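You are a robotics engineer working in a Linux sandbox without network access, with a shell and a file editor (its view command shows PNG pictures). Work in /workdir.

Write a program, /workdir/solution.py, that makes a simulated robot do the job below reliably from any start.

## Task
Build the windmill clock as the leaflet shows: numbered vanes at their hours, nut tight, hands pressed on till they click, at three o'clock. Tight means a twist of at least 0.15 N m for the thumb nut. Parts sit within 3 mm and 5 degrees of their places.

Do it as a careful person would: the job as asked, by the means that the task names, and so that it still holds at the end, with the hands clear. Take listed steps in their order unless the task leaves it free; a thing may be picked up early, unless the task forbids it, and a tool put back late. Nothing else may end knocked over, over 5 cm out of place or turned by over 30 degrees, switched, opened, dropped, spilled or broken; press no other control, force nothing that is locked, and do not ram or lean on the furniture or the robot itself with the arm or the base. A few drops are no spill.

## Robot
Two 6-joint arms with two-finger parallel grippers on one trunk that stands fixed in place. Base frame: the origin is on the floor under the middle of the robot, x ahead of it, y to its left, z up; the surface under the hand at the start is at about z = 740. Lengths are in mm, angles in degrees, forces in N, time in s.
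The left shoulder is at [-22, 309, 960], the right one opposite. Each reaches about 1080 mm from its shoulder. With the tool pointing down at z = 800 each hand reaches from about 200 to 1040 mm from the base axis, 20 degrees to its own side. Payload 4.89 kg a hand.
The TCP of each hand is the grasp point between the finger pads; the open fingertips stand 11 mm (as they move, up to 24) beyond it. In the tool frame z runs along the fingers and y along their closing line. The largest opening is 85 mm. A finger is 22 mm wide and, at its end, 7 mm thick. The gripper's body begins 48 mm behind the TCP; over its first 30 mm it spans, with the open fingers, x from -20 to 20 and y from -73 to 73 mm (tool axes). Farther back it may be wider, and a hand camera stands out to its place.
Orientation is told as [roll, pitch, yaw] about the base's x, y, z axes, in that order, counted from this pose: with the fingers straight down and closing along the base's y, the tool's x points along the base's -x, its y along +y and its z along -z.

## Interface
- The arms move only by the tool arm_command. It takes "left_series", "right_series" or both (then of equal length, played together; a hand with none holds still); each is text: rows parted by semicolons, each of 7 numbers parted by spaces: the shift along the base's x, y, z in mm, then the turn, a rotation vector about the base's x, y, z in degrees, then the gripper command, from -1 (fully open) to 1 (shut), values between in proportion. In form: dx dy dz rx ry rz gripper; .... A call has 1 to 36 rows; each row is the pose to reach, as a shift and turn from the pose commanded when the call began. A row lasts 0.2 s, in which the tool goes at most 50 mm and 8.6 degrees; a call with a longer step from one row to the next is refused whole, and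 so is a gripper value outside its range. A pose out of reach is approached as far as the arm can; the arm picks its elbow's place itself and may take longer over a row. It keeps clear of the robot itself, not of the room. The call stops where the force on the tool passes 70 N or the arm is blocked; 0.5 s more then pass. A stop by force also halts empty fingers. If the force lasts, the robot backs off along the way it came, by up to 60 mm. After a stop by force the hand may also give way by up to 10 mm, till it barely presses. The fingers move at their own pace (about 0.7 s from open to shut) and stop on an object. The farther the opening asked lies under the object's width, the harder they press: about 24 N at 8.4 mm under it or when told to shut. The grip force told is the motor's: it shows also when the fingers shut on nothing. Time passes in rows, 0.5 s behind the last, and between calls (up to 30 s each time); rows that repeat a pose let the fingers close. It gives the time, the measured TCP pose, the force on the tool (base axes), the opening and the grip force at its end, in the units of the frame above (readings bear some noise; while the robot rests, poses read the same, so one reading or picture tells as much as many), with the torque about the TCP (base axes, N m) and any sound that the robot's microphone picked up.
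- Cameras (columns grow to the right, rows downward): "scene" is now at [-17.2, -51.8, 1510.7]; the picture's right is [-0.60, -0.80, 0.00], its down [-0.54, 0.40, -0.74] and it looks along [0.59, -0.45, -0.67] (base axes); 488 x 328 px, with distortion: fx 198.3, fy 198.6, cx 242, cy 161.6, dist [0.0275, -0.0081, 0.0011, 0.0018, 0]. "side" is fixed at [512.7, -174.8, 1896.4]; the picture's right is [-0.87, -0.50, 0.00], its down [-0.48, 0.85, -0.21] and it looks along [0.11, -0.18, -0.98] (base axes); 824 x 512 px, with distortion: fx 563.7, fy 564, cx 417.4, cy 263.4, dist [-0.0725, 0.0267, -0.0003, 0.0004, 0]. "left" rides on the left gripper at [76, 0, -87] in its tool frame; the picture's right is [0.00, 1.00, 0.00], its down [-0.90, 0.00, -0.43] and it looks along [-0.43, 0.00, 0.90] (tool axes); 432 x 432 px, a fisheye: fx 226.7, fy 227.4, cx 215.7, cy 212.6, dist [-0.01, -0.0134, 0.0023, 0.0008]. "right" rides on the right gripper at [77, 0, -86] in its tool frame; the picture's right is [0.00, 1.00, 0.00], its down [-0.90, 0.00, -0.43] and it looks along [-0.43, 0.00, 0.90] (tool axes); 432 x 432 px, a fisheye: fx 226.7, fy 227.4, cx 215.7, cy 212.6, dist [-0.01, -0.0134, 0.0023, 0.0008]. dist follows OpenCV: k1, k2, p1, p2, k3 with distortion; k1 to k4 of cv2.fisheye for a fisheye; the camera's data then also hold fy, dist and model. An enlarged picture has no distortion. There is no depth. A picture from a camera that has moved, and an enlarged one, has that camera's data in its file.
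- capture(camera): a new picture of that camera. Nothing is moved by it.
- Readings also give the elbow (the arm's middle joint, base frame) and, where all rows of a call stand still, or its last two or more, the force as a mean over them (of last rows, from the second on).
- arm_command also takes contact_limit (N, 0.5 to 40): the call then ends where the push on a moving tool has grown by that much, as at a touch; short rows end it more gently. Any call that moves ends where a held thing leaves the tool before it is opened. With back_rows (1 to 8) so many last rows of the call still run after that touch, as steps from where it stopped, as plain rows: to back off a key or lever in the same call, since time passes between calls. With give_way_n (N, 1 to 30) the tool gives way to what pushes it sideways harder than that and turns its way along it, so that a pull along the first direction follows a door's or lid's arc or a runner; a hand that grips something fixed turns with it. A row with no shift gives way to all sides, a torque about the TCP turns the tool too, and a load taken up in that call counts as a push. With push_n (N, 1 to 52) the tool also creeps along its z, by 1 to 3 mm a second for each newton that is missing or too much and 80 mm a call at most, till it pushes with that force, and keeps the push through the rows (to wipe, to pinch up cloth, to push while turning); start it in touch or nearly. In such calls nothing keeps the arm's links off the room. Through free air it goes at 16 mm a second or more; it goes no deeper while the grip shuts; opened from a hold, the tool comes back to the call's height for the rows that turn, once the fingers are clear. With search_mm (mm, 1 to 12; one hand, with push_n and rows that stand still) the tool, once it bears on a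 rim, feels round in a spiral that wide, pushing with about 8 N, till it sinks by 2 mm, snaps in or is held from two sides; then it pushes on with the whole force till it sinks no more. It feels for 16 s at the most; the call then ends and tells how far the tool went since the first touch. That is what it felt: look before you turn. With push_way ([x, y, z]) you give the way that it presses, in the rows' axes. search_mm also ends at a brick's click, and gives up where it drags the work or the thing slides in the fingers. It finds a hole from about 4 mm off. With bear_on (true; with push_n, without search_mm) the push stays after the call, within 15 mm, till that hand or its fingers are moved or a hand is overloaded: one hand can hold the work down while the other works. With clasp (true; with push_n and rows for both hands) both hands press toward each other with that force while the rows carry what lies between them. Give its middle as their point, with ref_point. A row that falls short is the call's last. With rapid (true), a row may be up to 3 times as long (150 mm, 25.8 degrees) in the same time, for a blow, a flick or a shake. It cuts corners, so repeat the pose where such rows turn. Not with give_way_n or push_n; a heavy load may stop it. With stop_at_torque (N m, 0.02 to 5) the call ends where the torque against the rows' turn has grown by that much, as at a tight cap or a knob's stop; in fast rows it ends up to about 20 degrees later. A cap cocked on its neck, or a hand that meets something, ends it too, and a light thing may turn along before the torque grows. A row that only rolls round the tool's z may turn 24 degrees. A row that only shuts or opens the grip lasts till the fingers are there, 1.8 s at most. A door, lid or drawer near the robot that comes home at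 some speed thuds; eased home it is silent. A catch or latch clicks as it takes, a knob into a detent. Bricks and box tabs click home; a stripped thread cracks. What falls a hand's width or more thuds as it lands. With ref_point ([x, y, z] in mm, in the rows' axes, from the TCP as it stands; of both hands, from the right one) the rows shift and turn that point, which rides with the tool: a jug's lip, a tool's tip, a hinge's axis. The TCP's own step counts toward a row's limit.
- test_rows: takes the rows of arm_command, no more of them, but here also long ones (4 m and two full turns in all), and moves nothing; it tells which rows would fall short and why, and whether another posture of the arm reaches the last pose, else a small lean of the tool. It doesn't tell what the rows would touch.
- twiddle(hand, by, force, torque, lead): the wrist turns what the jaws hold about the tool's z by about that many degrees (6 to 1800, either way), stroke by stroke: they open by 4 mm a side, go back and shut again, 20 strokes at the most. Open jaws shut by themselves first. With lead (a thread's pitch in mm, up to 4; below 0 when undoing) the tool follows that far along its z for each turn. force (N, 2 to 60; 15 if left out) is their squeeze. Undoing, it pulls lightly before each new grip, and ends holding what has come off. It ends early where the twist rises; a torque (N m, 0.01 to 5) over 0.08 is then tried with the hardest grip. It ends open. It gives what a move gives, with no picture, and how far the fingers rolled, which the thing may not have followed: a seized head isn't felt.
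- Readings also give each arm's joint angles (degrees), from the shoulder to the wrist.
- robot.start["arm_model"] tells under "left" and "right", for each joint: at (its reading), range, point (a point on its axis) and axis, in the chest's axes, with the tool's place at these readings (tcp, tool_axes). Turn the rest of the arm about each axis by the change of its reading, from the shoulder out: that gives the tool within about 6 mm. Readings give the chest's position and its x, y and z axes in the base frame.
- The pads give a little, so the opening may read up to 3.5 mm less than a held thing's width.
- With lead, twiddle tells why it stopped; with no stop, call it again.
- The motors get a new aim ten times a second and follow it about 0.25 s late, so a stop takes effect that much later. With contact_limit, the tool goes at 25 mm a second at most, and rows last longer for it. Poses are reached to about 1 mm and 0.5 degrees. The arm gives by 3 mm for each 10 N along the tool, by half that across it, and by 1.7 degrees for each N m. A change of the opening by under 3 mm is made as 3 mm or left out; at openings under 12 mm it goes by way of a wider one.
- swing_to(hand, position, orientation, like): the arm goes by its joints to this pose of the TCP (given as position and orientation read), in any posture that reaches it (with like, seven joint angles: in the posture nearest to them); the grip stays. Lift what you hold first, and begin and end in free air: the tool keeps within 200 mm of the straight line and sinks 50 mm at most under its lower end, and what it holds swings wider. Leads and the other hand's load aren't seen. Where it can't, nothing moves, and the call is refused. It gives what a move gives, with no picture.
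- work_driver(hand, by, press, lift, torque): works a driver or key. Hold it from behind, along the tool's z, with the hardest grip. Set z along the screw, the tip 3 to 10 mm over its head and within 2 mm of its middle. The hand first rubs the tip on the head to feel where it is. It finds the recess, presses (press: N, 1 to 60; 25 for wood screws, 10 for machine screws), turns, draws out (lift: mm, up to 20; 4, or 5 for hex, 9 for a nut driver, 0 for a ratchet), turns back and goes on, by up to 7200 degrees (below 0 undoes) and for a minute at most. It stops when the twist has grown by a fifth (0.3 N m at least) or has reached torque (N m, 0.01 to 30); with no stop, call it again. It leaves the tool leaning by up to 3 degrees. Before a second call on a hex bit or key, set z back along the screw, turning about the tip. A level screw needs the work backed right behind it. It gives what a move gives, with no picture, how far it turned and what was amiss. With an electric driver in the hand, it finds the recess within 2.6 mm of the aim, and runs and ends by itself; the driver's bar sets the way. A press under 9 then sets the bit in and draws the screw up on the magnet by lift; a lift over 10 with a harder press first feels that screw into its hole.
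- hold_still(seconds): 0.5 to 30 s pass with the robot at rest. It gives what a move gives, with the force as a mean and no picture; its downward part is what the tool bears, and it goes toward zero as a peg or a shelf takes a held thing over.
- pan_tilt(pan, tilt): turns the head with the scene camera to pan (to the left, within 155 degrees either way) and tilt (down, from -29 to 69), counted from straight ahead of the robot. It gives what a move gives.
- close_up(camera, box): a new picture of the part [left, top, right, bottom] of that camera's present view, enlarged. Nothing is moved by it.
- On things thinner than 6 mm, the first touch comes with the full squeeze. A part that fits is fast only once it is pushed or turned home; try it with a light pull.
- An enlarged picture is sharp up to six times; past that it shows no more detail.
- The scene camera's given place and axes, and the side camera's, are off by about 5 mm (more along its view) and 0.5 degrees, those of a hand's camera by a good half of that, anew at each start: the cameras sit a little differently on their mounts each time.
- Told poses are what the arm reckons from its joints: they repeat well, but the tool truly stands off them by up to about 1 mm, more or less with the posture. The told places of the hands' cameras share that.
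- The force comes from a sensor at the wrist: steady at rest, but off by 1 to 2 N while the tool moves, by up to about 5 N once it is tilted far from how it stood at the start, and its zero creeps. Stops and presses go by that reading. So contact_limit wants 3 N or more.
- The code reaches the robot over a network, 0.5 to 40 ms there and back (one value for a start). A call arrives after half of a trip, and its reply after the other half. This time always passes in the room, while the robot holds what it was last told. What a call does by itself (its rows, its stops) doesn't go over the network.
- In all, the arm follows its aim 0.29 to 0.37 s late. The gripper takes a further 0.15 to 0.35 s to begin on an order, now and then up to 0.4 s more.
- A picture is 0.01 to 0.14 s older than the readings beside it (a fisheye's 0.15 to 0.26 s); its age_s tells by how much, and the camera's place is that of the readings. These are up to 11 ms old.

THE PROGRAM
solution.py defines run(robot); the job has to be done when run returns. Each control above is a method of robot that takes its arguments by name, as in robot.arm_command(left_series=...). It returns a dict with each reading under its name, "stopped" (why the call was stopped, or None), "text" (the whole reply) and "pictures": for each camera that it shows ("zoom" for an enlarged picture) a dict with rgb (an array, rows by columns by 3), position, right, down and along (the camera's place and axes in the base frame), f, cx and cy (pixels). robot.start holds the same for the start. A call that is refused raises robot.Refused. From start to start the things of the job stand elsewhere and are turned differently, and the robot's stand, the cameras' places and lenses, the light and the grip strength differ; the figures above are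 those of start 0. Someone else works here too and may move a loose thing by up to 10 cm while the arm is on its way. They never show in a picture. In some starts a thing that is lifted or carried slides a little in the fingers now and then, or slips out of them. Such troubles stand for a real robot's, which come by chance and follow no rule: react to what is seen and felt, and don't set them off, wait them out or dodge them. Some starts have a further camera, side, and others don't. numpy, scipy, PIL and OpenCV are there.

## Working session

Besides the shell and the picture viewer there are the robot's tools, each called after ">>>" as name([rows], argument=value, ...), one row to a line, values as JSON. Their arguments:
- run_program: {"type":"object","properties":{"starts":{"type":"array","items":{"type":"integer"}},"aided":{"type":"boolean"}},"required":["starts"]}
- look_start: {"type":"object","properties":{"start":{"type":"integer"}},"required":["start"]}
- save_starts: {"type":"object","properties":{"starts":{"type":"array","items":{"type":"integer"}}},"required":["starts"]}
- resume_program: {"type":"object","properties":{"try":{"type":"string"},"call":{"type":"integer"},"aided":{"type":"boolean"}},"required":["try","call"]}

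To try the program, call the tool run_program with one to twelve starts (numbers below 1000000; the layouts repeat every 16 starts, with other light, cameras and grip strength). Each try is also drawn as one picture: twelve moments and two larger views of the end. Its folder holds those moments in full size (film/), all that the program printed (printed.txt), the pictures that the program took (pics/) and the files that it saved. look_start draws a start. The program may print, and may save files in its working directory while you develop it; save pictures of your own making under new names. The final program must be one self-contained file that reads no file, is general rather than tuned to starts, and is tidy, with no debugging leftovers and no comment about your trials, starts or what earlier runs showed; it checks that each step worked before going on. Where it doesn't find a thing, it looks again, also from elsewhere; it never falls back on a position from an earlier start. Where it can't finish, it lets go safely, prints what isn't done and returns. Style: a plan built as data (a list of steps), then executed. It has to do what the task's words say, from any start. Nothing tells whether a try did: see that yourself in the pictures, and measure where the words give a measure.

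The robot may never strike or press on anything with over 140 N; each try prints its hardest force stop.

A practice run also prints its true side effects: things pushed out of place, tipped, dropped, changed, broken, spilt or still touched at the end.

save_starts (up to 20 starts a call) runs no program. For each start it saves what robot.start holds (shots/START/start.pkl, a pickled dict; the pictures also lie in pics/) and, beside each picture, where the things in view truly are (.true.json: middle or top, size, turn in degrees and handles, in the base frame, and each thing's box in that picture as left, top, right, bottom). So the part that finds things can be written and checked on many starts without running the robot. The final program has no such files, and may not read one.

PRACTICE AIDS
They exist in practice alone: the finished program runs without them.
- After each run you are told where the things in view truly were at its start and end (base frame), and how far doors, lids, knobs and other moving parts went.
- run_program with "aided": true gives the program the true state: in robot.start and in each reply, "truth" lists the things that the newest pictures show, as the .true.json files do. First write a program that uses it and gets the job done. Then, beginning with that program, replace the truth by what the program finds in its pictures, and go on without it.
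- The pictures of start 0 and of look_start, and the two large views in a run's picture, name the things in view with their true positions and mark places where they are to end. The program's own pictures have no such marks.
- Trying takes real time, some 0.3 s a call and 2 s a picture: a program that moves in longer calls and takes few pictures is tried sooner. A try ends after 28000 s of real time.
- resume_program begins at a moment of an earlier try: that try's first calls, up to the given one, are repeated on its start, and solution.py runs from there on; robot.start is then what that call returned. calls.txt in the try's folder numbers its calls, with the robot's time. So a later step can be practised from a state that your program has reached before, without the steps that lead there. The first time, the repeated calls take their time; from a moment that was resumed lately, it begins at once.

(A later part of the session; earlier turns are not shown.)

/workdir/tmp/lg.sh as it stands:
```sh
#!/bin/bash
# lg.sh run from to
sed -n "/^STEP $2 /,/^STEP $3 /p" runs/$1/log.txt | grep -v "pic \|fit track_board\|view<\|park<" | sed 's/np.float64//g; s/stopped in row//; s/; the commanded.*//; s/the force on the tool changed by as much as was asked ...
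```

```bash
cd /workdir; ls; tmp/lg.sh 048_start191 3 4 220 | head -120
```

```text
__pycache__
dev.py
exp
lab.py
meas.py
meas2.py
mk.sh
mont.py
pics
runs
shots
show.py
solution.py
src
start0
tmp
STEP 3 set vane (VI at 6) call 78
  == choose (('VI', 6), '[750.0 -297.5 750.3 | yaw 179.8 lean 0.0]', 'right', '[15.0 -0.0 23.7 | yaw -0.0 lean 0.0]', 0.0, 40, 56, np.True_)
#80 t149/282 arm_ r approach<take  (734.8 -297.1 818.3) (-0.2 0.1 -0.4) w 56.0 F (-0.1 -0.2 0.8) Mz 0.01  
  == examine ('VI', '[750.7 -297.7 748.1 | yaw 179.7 lean 0.5]', (0.9), '(0.7 -0.2 -2.2 0.5 0.2 -0.0)')
#83 t152/285 arm_ r take<bring  (735.1 -298.0 796.0) (0.3 0.1 -0.4) w 56.0 F (-0.1 0.2 0.5) Mz 0.02  
#84 t153/286 arm_ r take<bring {'contact_limit': 7} (735.8 -297.9 771.7) (0.3 0.1 -0.4) w 56.0 F (-0.3 0.6 0.2) Mz 0.0  
#85 t156/290 arm_ r set_opening<take  (735.7 -298.1 772.6) (0.2 0.1 -0.4) w 39.6 F (-0.6 0.4 2.0) Mz 0.0  
#86 t159/295 arm_ r carry<bring  (700.3 -13.8 810.3) (-0.4 -0.4 -0.5) w 39.6 F (0.5 0.0 -0.2) Mz 0.01  
     fit measure_load 264 0.43 [715.0 -14.9 785.9 | yaw -179.2 lean 0.3] (-0.6 -1.1 0.0 -0.0 0.0 1.2)
     fit track_wheel 1962 0.36 [808.2 -16.8 747.8 | yaw -1.1 lean 0.0] (0.6 -2.4 0.0 0.0 0.0 -0.9)
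     fit track_wheel 1962 0.36 [808.2 -16.8 747.8 | yaw -1.1 lean 0.0] (-0.0 -0.0 0.0 0.0 0.0 -0.0)
     fit track_wheel 1962 0.32 [808.1 -16.8 747.8 | yaw -8.7 lean 0.0] (0.5 -2.4 0.0 -0.0 0.0 -0.5)
     fit track_wheel 1962 0.31 [808.1 -16.6 747.8 | yaw -5.6 lean 0.0] (0.5 -2.3 0.0 0.0 0.0 -1.4)
     fit track_wheel 1962 0.34 [808.3 -16.4 747.8 | yaw 1.9 lean 0.0] (0.7 -2.0 0.0 -0.0 0.0 -1.9)
     fit track_wheel 1962 0.28 [808.2 -16.5 747.8 | yaw 5.3 lean 0.0] (0.6 -2.1 0.0 -0.0 0.0 -2.5)
     fit track_wheel 1962 0.13 [815.7 -13.7 747.8 | yaw 1.5 lean 0.0] (1.1 0.7 0.0 0.0 0.0 1.8)
     fit track_wheel 1962 0.17 [812.2 -8.8 747.8 | yaw -0.8 lean 0.0] (1.1 -0.5 -0.0 0.0 0.0 -0.6)
     fit track_wheel 1962 0.13 [804.2 -9.4 747.8 | yaw -0.3 lean 0.0] (0.1 -1.1 -0.0 -0.0 -0.0 -0.0)
     fit track_wheel 1962 0.12 [800.6 -15.2 747.8 | yaw -1.8 lean 0.0] (0.0 -0.9 -0.0 0.0 -0.0 -1.6)
     fit track_wheel 1962 0.14 [806.0 -20.6 747.8 | yaw 0.3 lean 0.0] (2.0 -0.1 0.0 0.0 0.0 0.5)
     fit track_wheel 1962 0.28 [808.4 -17.2 747.8 | yaw 1.4 lean 0.0] (-2.7 3.3 0.0 -0.0 0.0 1.6)
#89 t162/300 arm_ r line_up<bring  (702.2 -13.5 808.0) (0.2 0.2 -2.1) w 39.6 F (-0.3 0.2 0.3) Mz 0.01  
     fit measure_load 264 0.84 [716.2 -14.6 785.3 | yaw 179.1 lean 0.1] (0.3 -0.0 0.0 -0.0 -0.0 -0.1)
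     fit track_wheel 1962 0.35 [808.1 -16.6 747.8 | yaw -1.1 lean 0.0] (-0.1 0.2 0.0 -0.0 0.0 0.0)
     fit track_wheel 1962 0.35 [808.0 -16.6 747.8 | yaw -1.1 lean 0.0] (-0.0 -0.0 0.0 -0.0 0.0 -0.0)
     fit track_wheel 1962 0.30 [808.0 -16.5 747.8 | yaw -10.4 lean 0.0] (-0.2 0.3 0.0 -0.0 0.0 -1.3)
     fit track_wheel 1962 0.27 [808.0 -16.4 747.8 | yaw -4.4 lean 0.0] (-0.2 0.4 0.0 -0.0 0.0 0.7)
     fit track_wheel 1962 0.36 [808.2 -16.1 747.8 | yaw 1.8 lean 0.0] (-0.0 0.7 0.0 -0.0 0.0 -1.1)
     fit track_wheel 1962 0.33 [808.0 -16.4 747.8 | yaw 7.8 lean 0.0] (-0.2 0.5 0.0 -0.0 0.0 0.9)
     fit track_wheel 1962 0.11 [814.5 -18.0 747.8 | yaw -2.4 lean 0.0] (-0.7 -1.1 -0.0 -0.0 0.0 -1.3)
     fit track_wheel 1962 0.17 [811.2 -11.7 747.8 | yaw 0.1 lean 0.0] (-0.6 -0.9 -0.0 -0.0 -0.0 1.2)
     fit track_wheel 1962 0.17 [806.3 -12.1 747.8 | yaw -1.1 lean 0.0] (1.5 -1.4 0.0 -0.0 0.0 -0.0)
     fit track_wheel 1962 0.14 [800.7 -16.8 747.8 | yaw -2.2 lean 0.0] (-0.5 -0.1 -0.0 0.0 0.0 -1.1)
     fit track_wheel 1962 0.17 [806.1 -20.0 747.8 | yaw 1.2 lean 0.0] (1.5 2.8 0.0 0.0 0.0 2.3)
     fit track_wheel 1962 0.16 [811.4 -21.8 747.8 | yaw -2.9 lean 0.0] (-0.2 1.1 -0.0 0.0 -0.0 -1.8)
#92 t165/305 arm_ r line_up<bring  (702.5 -18.7 809.1) (0.2 0.2 0.7) w 39.6 F (0.2 0.8 0.3) Mz 0.0  
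     fit measure_load 264 0.80 [716.0 -18.9 786.3 | yaw -178.2 lean 0.1] (-0.4 0.2 -0.0 0.0 0.0 0.0)
     fit track_wheel 1962 0.39 [808.1 -16.5 747.8 | yaw 0.4 lean 0.0] (-0.1 -0.4 0.0 -0.0 -0.0 -1.4)
     fit track_wheel 1962 0.39 [808.1 -16.5 747.8 | yaw 0.3 lean 0.0] (-0.0 -0.0 0.0 -0.0 -0.0 -0.0)
     fit track_wheel 1962 0.31 [808.0 -16.5 747.8 | yaw -7.9 lean 0.0] (-0.2 -0.4 0.0 -0.0 0.0 -1.7)
     fit track_wheel 1962 0.33 [808.0 -16.9 747.8 | yaw -2.0 lean 0.0] (-0.2 -0.8 0.0 0.0 0.0 0.2)
     fit track_wheel 1962 0.32 [808.0 -16.5 747.8 | yaw 6.5 lean 0.0] (-0.2 -0.4 0.0 -0.0 0.0 0.6)
     fit track_wheel 1962 0.32 [807.9 -16.5 747.8 | yaw 7.8 lean 0.0] (-0.3 -0.4 0.0 0.0 0.0 -2.0)
     fit track_wheel 1962 0.10 [816.4 -15.6 747.8 | yaw -0.2 lean 0.0] (1.2 0.2 0.0 0.0 0.0 -2.0)
     fit track_wheel 1962 0.19 [811.0 -11.4 747.8 | yaw 0.9 lean 0.0] (-0.5 -1.5 -0.0 -0.0 -0.0 -0.9)
     fit track_wheel 1962 0.13 [804.8 -11.7 747.8 | yaw 1.2 lean 0.0] (0.3 -1.5 -0.0 0.0 0.0 -0.6)
     fit track_wheel 1962 0.12 [801.2 -17.3 747.8 | yaw 1.4 lean 0.0] (0.0 -0.9 -0.0 0.0 -0.0 -0.4)
     fit track_wheel 1962 0.13 [805.7 -20.5 747.8 | yaw 3.6 lean 0.0] (0.8 1.8 0.0 0.0 -0.0 1.8)
     fit track_wheel 1962 0.18 [809.9 -19.5 747.8 | yaw 3.2 lean 0.0] (-2.0 2.6 0.0 0.0 -0.0 1.4)
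#95 t168/310 arm_ r line_up<bring  (702.2 -16.6 808.7) (0.2 0.2 -0.9) w 39.6 F (-0.3 0.7 0.2) Mz 0.0  
     fit measure_load 264 0.83 [716.0 -17.2 786.1 | yaw -179.7 lean 0.1] (0.1 0.1 -0.0 0.0 0.0 -0.0)
     fit track_wheel 1962 0.39 [808.0 -16.3 747.8 | yaw 0.4 lean 0.0] (-0.1 0.2 0.0 -0.0 0.0 0.1)
     fit track_wheel 1962 0.39 [808.0 -16.4 747.8 | yaw 0.4 lean 0.0] (0.0 -0.0 0.0 -0.0 0.0 -0.0)
     fit track_wheel 1962 0.32 [807.9 -16.5 747.8 | yaw -8.9 lean 0.0] (-0.2 -0.1 0.0 -0.0 0.0 -1.2)
     fit track_wheel 1962 0.33 [807.9 -16.7 747.8 | yaw -1.6 lean 0.0] (-0.2 -0.2 0.0 0.0 0.0 2.1)
     fit track_wheel 1962 0.31 [807.8 -16.5 747.8 | yaw 3.4 lean 0.0] (-0.3 -0.0 0.0 0.0 0.0 -1.0)
     fit track_wheel 1962 0.31 [807.9 -16.4 747.8 | yaw 7.5 lean 0.0] (-0.2 0.1 0.0 0.0 0.0 -0.8)
     fit track_wheel 1962 0.13 [815.8 -14.7 747.8 | yaw 0.4 lean 0.0] (0.7 1.7 -0.0 0.0 -0.0 0.0)
     fit track_wheel 1962 0.19 [811.2 -11.4 747.8 | yaw 1.4 lean 0.0] (-0.4 -1.0 -0.0 -0.0 -0.0 1.0)
     fit track_wheel 1962 0.12 [804.4 -11.7 747.8 | yaw 0.5 lean 0.0] (-0.2 -1.3 -0.0 0.0 0.0 0.2)
     fit track_wheel 1962 0.13 [800.6 -16.9 747.8 | yaw -0.9 lean 0.0] (-0.5 -0.4 -0.0 0.0 -0.0 -1.3)
     fit track_wheel 1962 0.18 [806.2 -20.1 747.8 | yaw 1.4 lean 0.0] (1.6 2.5 0.0 -0.0 -0.0 1.1)
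     fit track_wheel 1962 0.19 [809.8 -19.6 747.8 | yaw 2.6 lean 0.0] (-1.8 2.9 0.0 0.0 -0.0 2.3)
#98 t173/318 arm_ r settle<set_vane {'contact_limit': 9} (701.5 -16.2 792.6) (0.1 0.1 -0.9) w 39.6 F (-1.9 -0.9 7.4) Mz 0.0  
  == settle 2.1
#99 t175/321 arm_ r set_opening<let_go  (701.5 -16.2 792.6) (0.1 0.1 -0.8) w 49.2 F (-0.3 -0.3 0.9) Mz 0.0  
#100 t176/322 arm_ r let_go<release  (701.6 -16.4 833.7) (0.1 0.1 -0.8) w 49.2 F (-0.2 0.2 -0.3) Mz -0.01  
     fit track_wheel 1962 0.42 [808.0 -16.9 747.8 | yaw 0.8 lean 0.0] (-0.0 -0.6 0.0 -0.0 -0.0 0.4)
     fit track_wheel 1962 0.41 [808.0 -16.9 747.8 | yaw 0.8 lean 0.0] (0.0 0.0 0.0 -0.0 -0.0 0.0)
     fit track_wheel 1962 0.32 [807.8 -17.0 747.8 | yaw -8.3 lean 0.0] (-0.2 -0.7 0.0 0.0 -0.0 -0.6)
     fit track_wheel 1962 0.40 [808.0 -16.9 747.8 | yaw -0.5 lean 0.0] (-0.0 -0.6 0.0 0.0 -0.0 3.1)
     fit track_wheel 1962 0.39 [807.8 -17.0 747.8 | yaw 2.0 lean 0.0] (-0.2 -0.6 0.0 0.0 0.0 -2.4)
     fit track_wheel 1962 0.32 [807.8 -17.0 747.8 | yaw 8.2 lean 0.0] (-0.2 -0.6 0.0 -0.0 -0.0 -0.2)
     fit track_wheel 1962 0.18 [814.1 -17.0 747.8 | yaw 1.2 lean 0.0] (-1.0 -0.7 -0.0 0.0 0.0 0.8)
     fit track_wheel 1962 0.14 [810.8 -12.3 747.8 | yaw 0.4 lean 0.0] (-0.7 -2.1 -0.0 0.0 -0.0 -0.0)
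     fit track_wheel 1962 0.13 [804.9 -9.8 747.8 | yaw 0.7 lean 0.0] (0.4 0.6 -0.0 -0.0 0.0 0.3)
     fit track_wheel 1962 0.17 [801.7 -16.9 747.8 | yaw 1.2 lean 0.0] (0.7 -0.6 -0.0 -0.0 0.0 0.8)
     fit track_wheel 1962 0.14 [805.4 -21.6 747.8 | yaw -0.5 lean 0.0] (0.8 0.8 0.0 0.0 0.0 -0.9)
     fit track_wheel 1962 0.14 [810.6 -21.5 747.8 | yaw -0.1 lean 0.0] (-0.9 0.9 -0.0 0.0 -0.0 -0.5)
PRINT set vane (VI at 6): the VI does not sit on its place
  == find_wheel [807.0 -16.6 747.8 | yaw -0.3 lean 0.0]
     fit track_wheel 1962 0.51 [807.6 -16.2 747.8 | yaw 0.0 lean 0.0] (0.6 0.4 0.0 0.0 -0.0 0.3)
     fit track_wheel 1962 0.51 [807.6 -16.2 747.8 | yaw 0.0 lean 0.0] (0.0 0.0 0.0 0.0 -0.0 -0.0)
     fit track_wheel 1962 0.26 [807.4 -15.9 747.8 | yaw -8.9 lean 0.0] (0.5 0.7 0.0 0.0 -0.0 -0.6)
     fit track_wheel 1962 0.37 [807.2 -16.0 747.8 | yaw -1.0 lean 0.0] (0.2 0.6 0.0 0.0 -0.0 3.2)
     fit track_wheel 1962 0.51 [807.6 -16.2 747.8 | yaw 0.1 lean 0.0] (0.6 0.4 0.0 0.0 -0.0 -3.7)
     fit track_wheel 1962 0.27 [807.3 -16.1 747.8 | yaw 7.3 lean 0.0] (0.3 0.5 0.0 0.0 -0.0 -0.4)
     fit track_wheel 1962 0.45 [808.9 -16.0 747.8 | yaw -0.3 lean 0.0] (-5.1 0.6 0.0 0.0 -0.0 0.0)
     fit track_wheel 1962 0.50 [807.9 -16.1 747.8 | yaw -0.1 lean 0.0] (-2.6 -5.6 0.0 0.0 -0.0 0.2)
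     fit track_wheel 1962 0.51 [807.6 -16.1 747.8 | yaw 0.0 lean 0.0] (4.1 -5.6 0.0 0.0 -0.0 0.3)
     fit track_wheel 1962 0.24 [804.6 -16.4 747.8 | yaw -0.1 lean 0.0] (4.6 0.1 0.0 0.0 -0.0 0.1)
     fit track_wheel 1962 0.43 [806.9 -16.5 747.8 | yaw 0.5 lean 0.0] (3.4 6.1 0.0 0.0 -0.0 0.8)
     fit track_wheel 1962 0.50 [807.7 -16.3 747.8 | yaw 0.0 lean 0.0] (-2.7 6.4 0.0 0.0 -0.0 0.3)
  == amiss []
STEP 3 set vane (VI at 6) call 109
  == choose (('VI', 6), '[715.3 -16.8 769.9 | yaw -179.7 lean 0.2]', 'right', '[15.0 0.0 23.7 | yaw 180.0 lean 0.0]', 0.0, 40, 56, np.True_)
#110 t190/340 arm_ r approach<take  (720.7 -22.1 887.1) (-3.9 1.9 142.8) w 56.0 F (0.0 0.2 0.5) Mz 0.02  
#111 t192/341 arm_ r approach<take  (699.7 -16.8 838.6) (0.3 0.2 -179.7) w 56.0 F (-0.9 0.2 0.7) Mz 0.02  
  == examine ('VI', '[715.4 -16.6 770.3 | yaw -179.7 lean 0.2]', (0.89), '(0.1 0.1 0.4 0.2 -0.2 0.0)')
#114 t195/344 arm_ r take<bring  (700.1 -16.7 818.6) (0.3 0.2 -179.8) w 56.0 F (-0.5 0.3 0.3) Mz 0.0  
#115 t196/346 arm_ r take<bring {'contact_limit': 7} (700.0 -16.5 794.3) (0.3 0.2 -179.8) w 56.0 F (-0.4 0.1 0.7) Mz 0.02  
#116 t198/350 arm_ r set_opening<take  (700.0 -16.3 794.6) (0.0 0.2 -179.9) w 40.0 F (-0.6 0.1 1.8) Mz 0.0  
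#117 t200/352 arm_ r carry<bring  (699.9 -15.9 809.6) (-0.1 -0.2 179.7) w 40.0 F (-0.2 0.2 -0.5) Mz 0.01  
     fit measure_load 264 0.92 [715.6 -16.3 785.4 | yaw -179.6 lean 0.1] (0.5 0.1 0.0 -0.0 0.0 0.5)
     fit track_wheel 1962 0.43 [807.3 -16.8 747.8 | yaw -0.0 lean 0.0] (-0.3 -0.6 0.0 0.0 0.0 -0.1)
     fit track_wheel 1962 0.43 [807.3 -16.8 747.8 | yaw -0.0 lean 0.0] (-0.0 -0.0 0.0 0.0 0.0 0.0)
     fit track_wheel 1962 0.22 [805.6 -16.8 747.8 | yaw -7.4 lean 0.0] (-2.0 -0.6 0.0 0.0 0.0 0.6)
     fit track_wheel 1962 0.26 [806.2 -16.8 747.8 | yaw -1.5 lean 0.0] (-1.4 -0.6 0.0 0.0 0.0 2.4)
     fit track_wheel 1962 0.25 [805.5 -16.9 747.8 | yaw 3.4 lean 0.0] (-2.0 -0.7 0.0 0.0 0.0 -0.6)
     fit track_wheel 1962 0.22 [805.7 -16.9 747.8 | yaw 9.0 lean 0.0] (-1.9 -0.7 0.0 0.0 0.0 0.9)
     fit track_wheel 1962 0.11 [814.1 -16.0 747.8 | yaw 0.6 lean 0.0] (-0.4 0.2 -0.0 -0.0 0.0 0.6)
     fit track_wheel 1962 0.15 [810.1 -10.8 747.8 | yaw 0.2 lean 0.0] (-1.0 -0.7 0.0 -0.0 0.0 0.1)
     fit track_wheel 1962 0.17 [805.3 -10.2 747.8 | yaw 0.7 lean 0.0] (1.2 -0.1 0.0 -0.0 0.0 0.7)
     fit track_wheel 1962 0.19 [803.1 -16.5 747.8 | yaw -0.0 lean 0.0] (2.6 -0.3 -0.0 -0.0 -0.0 -0.1)
     fit track_wheel 1962 0.17 [803.3 -21.3 747.8 | yaw 1.0 lean 0.0] (-0.8 1.0 0.0 0.0 0.0 1.0)
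     fit track_wheel 1962 0.19 [809.3 -21.5 747.8 | yaw -0.7 lean 0.0] (-1.8 0.8 -0.0 0.0 -0.0 -0.7)
#120 t204/361 arm_ r settle<set_vane {'contact_limit': 9} (699.1 -15.7 794.4) (-0.1 -0.1 179.3) w 40.0 F (-0.4 0.5 1.4) Mz 0.02  STOP  9 (right hand): 
  == settle 2.2
#121 t206/362 arm_ r set_opening<let_go  (699.1 -15.7 794.4) (-0.1 -0.2 179.3) w 49.6 F (-0.5 0.2 0.9) Mz 0.01  
#122 t207/364 arm_ r let_go<release  (698.9 -15.7 839.6) (-0.1 -0.1 179.3) w 49.6 F (-0.1 0.4 -0.3) Mz -0.01  
```

```bash
cd /workdir; wc -l src/*; cat src/g_job.py
```

```text
   99 src/a_head.py
  284 src/b_shapes.py
  226 src/c_vision.py
  156 src/d_arm.py
  362 src/e_scene.py
  253 src/f_planner.py
  436 src/g_job.py
 1816 total


# ---------------------------------------------------------------- the work

class Load:
    """A part in an arm's fingers, meant for this hour; hold is its pose in the tool frame."""

    def __init__(self, arm, kind, hour, hold):
        self.arm, self.kind, self.hour, self.hold, self.width = arm, kind, hour, hold, arm.width

    @property
    def pose(self):
        return self.arm.pose @ self.hold

    @property
    def stance(self):
        """The part's pose as it first touches flat ground, with the fingertips level."""
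        tool = inv(self.hold)
        closing = tool[:3, 1]
        levelled = turn(*unit(np.cross((0, 0, 1), closing)) * np.degrees(np.arcsin(closing[2])))
        points = np.vstack([MODELS[self.kind].shape.points, apply(tool, gripper(round(self.width)).points)])
        return shift(z=-apply(levelled, points)[:, 2].min()) @ levelled

    @property
    def is_lost(self):
        return self.arm.width < 0.55 * self.width


class Job:
    """The steps of the plan and the moves that they are made of."""

    TRIES = 7
    STANDOFF = 45.0    # the hand looks at a part from this far before its grasp
    BEARING = 4.5      # aiming this much too low makes the arm press with about 9 N
    TIGHT = 0.15       # N m
    FIRM_PUSH = 32.0   # N

    def __init__(self, robot):
        self.link = Link(robot)
        self.scene = Scene(self.link)
        self.planner = Planner(self.scene)
        self.load = None
        self.home = None           # where the frame stood at first
        self.todo = set(range(len(PLAN)))
        self.fastened = False      # once the nut has been turned, nothing under it is taken off again

    # ------------------------------------------------------------ taking and carrying

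    def approach(self, kind, hour):
        """Brings open fingers over a part of this kind, until it is seen to lie as was thought."""
        for _ in range(6):
            self.scene.find(kind)
            part, arm, grasp, direct = self.planner.choose(kind, hour)
            if grasp is None:
                part = self.scene.inspect(part)
                if part and self.planner.choose(kind, hour)[2] is None:
                    self.rake(part)
                continue
            if not arm.calibrated:
                self.scene.calibrate(arm)
            arm.opening = grasp.opening
            self.scene.travel(arm, arm.within_reach(part.pose @ grasp.tool @ shift(z=-self.STANDOFF)))
            seen = self.scene.examine(part, arm)
            if seen is None:
                self.planner.failures.append(part.pose @ grasp.tool)
            elif seen.kind == kind and abs(difference(seen.pose, part.pose)).max() < 2.5:
                return seen, arm, grasp, direct
        raise Trouble(f"the {kind} is not seen well enough to be grasped")

    def rake(self, part):
        """Pushes a part that cannot be grasped where it lies to a better place, with shut fingers."""
        try:
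            arm, tool, stroke = self.planner.raking(part)
        finally:
            self.scene.lose(part)
        arm.opening = 0
        self.scene.travel(arm, tool @ shift(z=-30))
        self.planner.failures.append(tool)
        if not arm.move(tool, step=4, contact_limit=5):
            arm.move(shift(*stroke) @ tool, step=5, contact_limit=5)
        arm.move(shift(*-3 * unit(stroke)) @ arm.aim, arm.aim @ shift(z=-35))
        if self.scene.on_wheel(part):
            self.scene.find_wheel()

    def take(self, kind, hour):
        """Picks up a part of this kind. Tells whether the grasp is fit for its seat."""
        part, arm, grasp, direct = self.approach(kind, hour)
        tool = part.pose @ grasp.tool
        arm.move(tool @ shift(z=-24))
        arm.move(tool, step=5, contact_limit=7)
        short = difference(arm.pose, tool)[:3]
        if norm(short) < 3 and short[2] < 1.3:
            arm.set_opening(0)
        if abs(arm.width - grasp.width) > 4:
            self.planner.failures.append(tool)
            self.scene.leads.append(part.middle)
            arm.set_opening(grasp.opening)
            arm.move(arm.within_reach(tool @ shift(z=-self.STANDOFF)))
            raise Trouble(f"the fingers did not get hold of the {kind}")
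        self.scene.loose.remove(part)
        self.load = Load(arm, kind, hour, inv(arm.pose) @ part.pose)
        way_out = self.planner.way_out(part)
        if way_out.any():
            arm.move(arm.within_reach(shift(*way_out, 1) @ arm.aim), step=5, contact_limit=8)
        return direct

    def carry(self, pose):
        """Brings the load to this pose."""
        load = self.load
        stopped = load.arm.move(*self.planner.route(load, pose @ inv(load.hold)))
        if load.is_lost:
            raise Trouble(f"the {load.kind} slipped out of the fingers")
        if stopped or norm((load.pose - pose)[:3, 3]) > 15:
            self.scene.park(load.arm)      # the next try sets out from the open
            raise Trouble(f"the {load.kind} was held up on its way")

    def measure_load(self, also=np.empty((0, 3))):
        """Finds how the load sits in the fingers. Returns the picture, which also shows these points."""
        load, shape = self.load, MODELS[self.load.kind].shape
        points = apply(load.pose, shape.points)
        pictures = [load.arm.picture(np.vstack([around(points, 8), also]))]
        match = fit(shape, load.pose, pictures, FLAT, 5)
        if match.score < 0.8:
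            slid = [load.arm.pose @ shift(x, 0, z) @ turn(y=pitch) @ load.hold
                    for x in (0, -8, 8) for z in (0, 4) for pitch in (0, -12, 12)]
            slid += [load.pose @ turn(z=yaw) for yaw in range(-12, 13, 3) if yaw]
            other = best_of(fit(shape, guess, pictures, FREE, 5) for guess in slid)
            match = other if other.score > match.score + 0.1 else match
        if match.score < 0.45:
            raise Trouble(f"the {load.kind} is not seen in the fingers")
        load.hold = inv(load.arm.pose) @ match.pose
        return pictures

    def let_go(self):
        """Opens the fingers and draws back. Returns the part as it should lie now."""
        load, self.load = self.load, None
        part, arm = Part(load.kind, load.pose), load.arm
        self.planner.slips = self.planner.slips + 1 if load.is_lost else 0
        arm.set_opening(max(arm.width, load.width) + RELEASE)
        arm.move(arm.aim @ shift(z=-15), arm.within_reach(arm.aim @ shift(z=-self.STANDOFF)))
        return part

    def set_down(self):
        """Lays the load on a free place of the board."""
        load, spot = self.load, self.planner.free_spot(self.load)
        self.carry(shift(z=18) @ spot @ load.stance)
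        load.arm.move(shift(z=-6) @ spot @ load.stance @ inv(load.hold), step=3, contact_limit=4)
        self.let_go()
        self.scene.loose.append(Part(load.kind, spot))

    def slide_frame(self, place, leeway):
        """Slides the frame along the board to this place, unless it stands within the leeway of it."""
        scene = self.scene
        if scene.from_spindle(place[None, :3, 3]) > leeway:
            arm, grasp = self.planner.handle(place)
            tool, arm.opening = scene.wheel @ grasp.tool, grasp.opening
            scene.travel(arm, shift(z=35) @ tool)
            if not arm.move(tool, step=5, contact_limit=7):
                arm.set_opening(0)
                arm.move(place @ grasp.tool, step=4, contact_limit=20)
                arm.set_opening(grasp.opening)
            arm.move(shift(z=35) @ arm.aim)
            scene.find_wheel()
        if scene.from_spindle(place[None, :3, 3]) > leeway:
            raise Trouble("the frame did not come along")

    # ------------------------------------------------------------ seating

    def clear_wheel(self, but):
        """Takes loose parts of other kinds off the wheel, the highest first."""
        self.scene.follow_leads()
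        for part in sorted(self.scene.loose, key=lambda part: -part.middle[2]):
            if part.kind != but and self.scene.on_wheel(part):
                self.take(part.kind, 12)
                self.set_down()

    def bring(self, kind, hour):
        """Fetches a part and lines it up over its seat. Returns the seat in the wheel's frame."""
        self.clear_wheel(but=kind)
        for _ in range(4):
            if self.take(kind, hour):
                goal = inv(self.scene.wheel) @ self.planner.best_seat(self.load)
                self.carry(self.scene.wheel @ shift(z=MODELS[kind].rise) @ goal)
                self.line_up(goal)
                return goal
            self.set_down()
        raise Trouble(f"the {kind} cannot be brought to its place")

    def measure_both(self):
        """Takes the poses of the load and of the wheel under it from one picture."""
        pictures = self.measure_load(box(self.scene.wheel @ shift(z=20), 60, 60, 0))
        self.scene.track_wheel(pictures, MODELS[self.load.kind].shape.at(self.load.pose))

    def line_up(self, goal):
        """Holds the load right over its seat."""
        load, model = self.load, MODELS[self.load.kind]
        for _ in range(4):
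            self.measure_both()
            tool = self.scene.wheel @ shift(z=model.rise) @ goal @ inv(load.hold)
            if not load.arm.reaches(tool, 2, 174) or lean(tool) > model.most_lean + 4:
                raise Trouble(f"the {load.kind} sits askew in the fingers")
            if abs(difference(tool, load.arm.pose)).max() < 1.5:
                return
            load.arm.move(tool)
        raise Trouble(f"the {load.kind} does not stay in line with its place")

    def settle(self, goal, leeway):
        """Lowers the load to within the leeway of its seat.

        Where it catches, it is lowered once more; a round part then feels for the spindle.
        Failing that, it is lifted and lined up anew. Once it has sunk past a catch, the leeway is wider,
        for it may have slid down in the fingers.
        """
        load, arm, model = self.load, self.load.arm, MODELS[self.load.kind]
        for _ in range(3):
            seated, heights = self.scene.wheel @ goal, []
            tool = seated @ inv(load.hold)
            for feel in (False, False, model is not VANE_MODEL):
                if feel:
                    arm.follow([arm.aim], push_n=9, push_way=[0, 0, -1], search_mm=3)
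                else:
                    arm.move(shift(z=arm.pose[2, 3] - tool[2, 3] - 1) @ tool, shift(z=-1.5) @ tool,
                             step=3, contact_limit=9)
                if load.is_lost:
                    raise Trouble(f"the {load.kind} slipped out of the fingers")
                heights.append(load.pose[2, 3] - seated[2, 3])
                if heights[-1] < leeway + 3 * (heights[0] - heights[-1] > 4.5):
                    return
            arm.move(shift(z=model.rise) @ tool)
            self.line_up(goal)
        raise Trouble(f"the {load.kind} does not go down on its place")

    def look_at_seat(self, arm, part):
        """Returns a picture of the part on the wheel, and takes the wheel's pose from it."""
        scene = self.scene
        pictures = [arm.picture(np.vstack([around(part.points, 10), box(scene.wheel @ shift(z=20), 70, 70, 0)]))]
        scene.track_wheel(pictures, part.model.shape.at(part.pose))
        return pictures

    def release(self, rise=0.0):
        """Lets go of the load and checks that it sits on its seat, or by rise above it."""
        scene, arm, hour = self.scene, self.load.arm, self.load.hour
        part = self.let_go()
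        scene.loose.append(part)
        if not scene.is_seated(part.kind, hour, self.look_at_seat(arm, part), rise):
            raise Trouble(f"the {part.kind} does not sit on its place")

    # ------------------------------------------------------------ turning and pressing

    def wring(self, arm, grip, twist):
        """Grips the nut, bears down so that the frame cannot turn along, twists and opens again."""
        arm.move(grip)
        unloaded = arm.read("torque")[2]
        arm.set_opening(0)
        try:
            if abs(arm.width - 26.5) > 3:
                raise Trouble("the fingers did not get hold of the nut")
            arm.move(shift(z=-self.BEARING) @ grip, step=2.5)
            return twist(arm, unloaded)
        finally:
            arm.move(shift(z=self.BEARING) @ arm.aim)
            arm.set_opening(38)

    def run_down(self, arm, _):
        """Turns the nut as far as the wrist goes. Tells whether it met its seat."""
        return arm.move(shift(z=-THREAD_PITCH * 300 / 360) @ arm.aim @ turn(z=300), stop_at_torque=0.15)

    def nip_up(self, arm, unloaded):
        """Turns the nut by degrees until it is well tight. Returns the twist that it has borne."""
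        twists = [0, 0]
        while twists[-2] < 2 * self.TIGHT - 0.04 and len(twists) < 18:
            arm.move(arm.aim @ turn(z=3))
            twists = sorted(twists + [arm.read("torque")[2] - unloaded])
        return twists[-2]

    def point(self, goal):
        """Turns the clock hand that rests on the spindle until it points at its hour."""
        load = self.load
        for _ in range(4):
            self.measure_both()
            off, hub = wrapped(heading(self.scene.wheel @ goal) - heading(load.pose)), load.pose[:3, 3]
            if abs(off) < 0.8 or self.link.clicked:
                return
            load.arm.move(shift(*hub) @ turn(z=off) @ shift(*-hub) @ load.arm.aim)
        raise Trouble(f"the {load.kind} does not point at its hour")

    def push_home(self, arm):
        """Pushes straight down, harder and harder, until a click is heard or something gives."""
        start, floor = arm.aim, arm.pose[2, 3] - 3.5
        for depth in np.arange(2, 24, 2):
            if not self.link.clicked and arm.read("wrist_force")[2] < self.FIRM_PUSH and arm.pose[2, 3] > floor:
                arm.move(shift(z=-depth) @ start)
        arm.move(shift(z=arm.pose[2, 3] - start[2, 3]) @ start)

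    def press_hub(self, arm, hand):
        """Presses a clock hand home with a fingertip on either side of the spindle."""
        arm.opening = 8
        tool = level(*hand.pose[:3, 3], heading(arm.aim @ DOWN)) @ shift(z=9.5 + fingertip(8)) @ DOWN
        arm.move(shift(z=20) @ tool)
        arm.move(shift(z=-2) @ tool, step=3, contact_limit=4)
        self.push_home(arm)
        arm.move(arm.within_reach(shift(z=self.STANDOFF) @ tool))

    # ------------------------------------------------------------ the steps

    def look_round(self, *_):
        self.scene.spot_wheel()
        for station in self.scene.STATIONS[:2]:
            self.scene.survey(*station)
        self.home = self.scene.wheel

    def draw_frame_near(self, *_):
        self.slide_frame(self.planner.working_place(), 8)

    def set_vane(self, kind, hour):
        self.settle(self.bring(kind, hour), 6.0)
        self.release()
        self.scene.mount(kind, hour)

    def set_cover(self, kind, hour):
        self.settle(self.bring(kind, hour), 12.0)
        self.release()
        self.scene.mount(kind, hour)

    def start_nut(self, kind, hour):
        self.settle(self.bring(kind, hour), THREAD_LENGTH + 3)
        self.release(THREAD_LENGTH)

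    def tighten_nut(self, kind, hour):
        scene = self.scene
        nut = Part(kind, scene.wheel @ seat(kind, hour))
        grip = nut.pose @ shift(z=2.8 + fingertip(26)) @ DOWN
        arm = max(scene.arms, key=lambda arm: (min(arm.posture(grip).spare, arm.SPARE_REACH), arm is scene.working))
        grip, arm.opening = grip @ turn(z=arm.posture(grip).roll - 155), 38
        scene.travel(arm, shift(z=30) @ grip)
        twist, self.fastened = 0.0, True
        for _ in range(12):
            if twist < self.TIGHT + 0.04 and self.wring(arm, grip, self.run_down):
                twist = self.wring(arm, grip, self.nip_up)
        arm.move(arm.within_reach(shift(z=35) @ arm.aim))
        if twist < self.TIGHT + 0.04 or not scene.is_seated(kind, hour, self.look_at_seat(arm, nut)):
            raise Trouble("the nut is not tight on the cover")
        scene.mount(kind, hour)
        print(f"The nut is tight: it bore {twist:.2f} N m.")

    def press_hand(self, kind, hour):
        """A hand that has clicked is fast: from then on it is never lifted again."""
        goal = self.bring(kind, hour)
        arm, self.link.heard = self.load.arm, ""
        try:
            self.settle(goal, 3.0)
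            self.point(goal)
            self.push_home(arm)
        except Trouble:
            if not self.link.clicked:
                raise
        if not self.link.clicked:
            self.release()
            self.press_hub(arm, Part(kind, self.scene.wheel @ goal))
        if not self.link.clicked:
            raise Trouble(f"the {kind} did not click")
        if self.load:
            self.let_go()
        self.scene.mount(kind, hour)

    def put_frame_back(self, *_):
        self.slide_frame(self.home, 15)

    def check_parts(self, *_):
        """Looks the mounted parts over. One that has left its seat is to be set anew, as is what covers it."""
        scene = self.scene
        amiss, cover = scene.amiss(), ("cover", 12)
        if amiss and not self.fastened:
            anew = amiss + [cover, ("nut", 12)]
            if cover in scene.mounted:
                scene.loose.append(Part("cover", scene.wheel @ seat(*cover)))
            scene.mounted = [place for place in scene.mounted if place not in anew]
            self.todo |= {index for index, step in enumerate(PLAN) if step[1:] in anew}
            scene.leads.append(scene.wheel[:3, 3])
        if amiss:
            raise Trouble("not on their seats: " + ", ".join(f"{kind} at {hour}" for kind, hour in amiss))

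    # ------------------------------------------------------------ going through the plan

    def free_hand(self):
        if self.load and self.load.is_lost:
            self.scene.leads.append(self.let_go().middle)
        elif self.load:
            self.set_down()

    def recover(self):
        """Frees the hand after a step went wrong, and takes a fresh look at the clock."""
        self.free_hand()
        if self.scene.wheel is not None:
            self.scene.find_wheel()
            if not self.fastened:
                self.check_parts()

    def work(self):
        """Does the first step that is still to do, until none is left or one has failed too often."""
        failures, troubled = Counter(), False
        while self.todo and failures[min(self.todo)] < self.TRIES:
            index = min(self.todo)
            try:
                if troubled:
                    self.recover()
                self.perform(PLAN[index])
                self.todo.remove(index)
                troubled = False
            except Trouble as trouble:
                print(f"{describe(PLAN[index])}: {trouble}")
                failures[index] += 1
                troubled = True

    def perform(self, step):
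        getattr(self, step.action)(step.kind, step.hour)

    def withdraw(self):
        """Lets go of what is still held and takes both hands clear of the work."""
        for move in (self.free_hand, *(functools.partial(self.scene.park, arm) for arm in self.scene.arms)):
            try:
                move()
            except Trouble as trouble:
                print(f"withdrawing: {trouble}")


def describe(step):
    return step.action.replace("_", " ") + (f" ({step.kind} at {step.hour})" if step.kind else "")


def run(robot):
    job = Job(robot)
    job.work()
    job.withdraw()
    undone = [describe(PLAN[index]) for index in sorted(job.todo)]
    print("Not done: " + ", ".join(undone) if undone else "The clock is built.")
```

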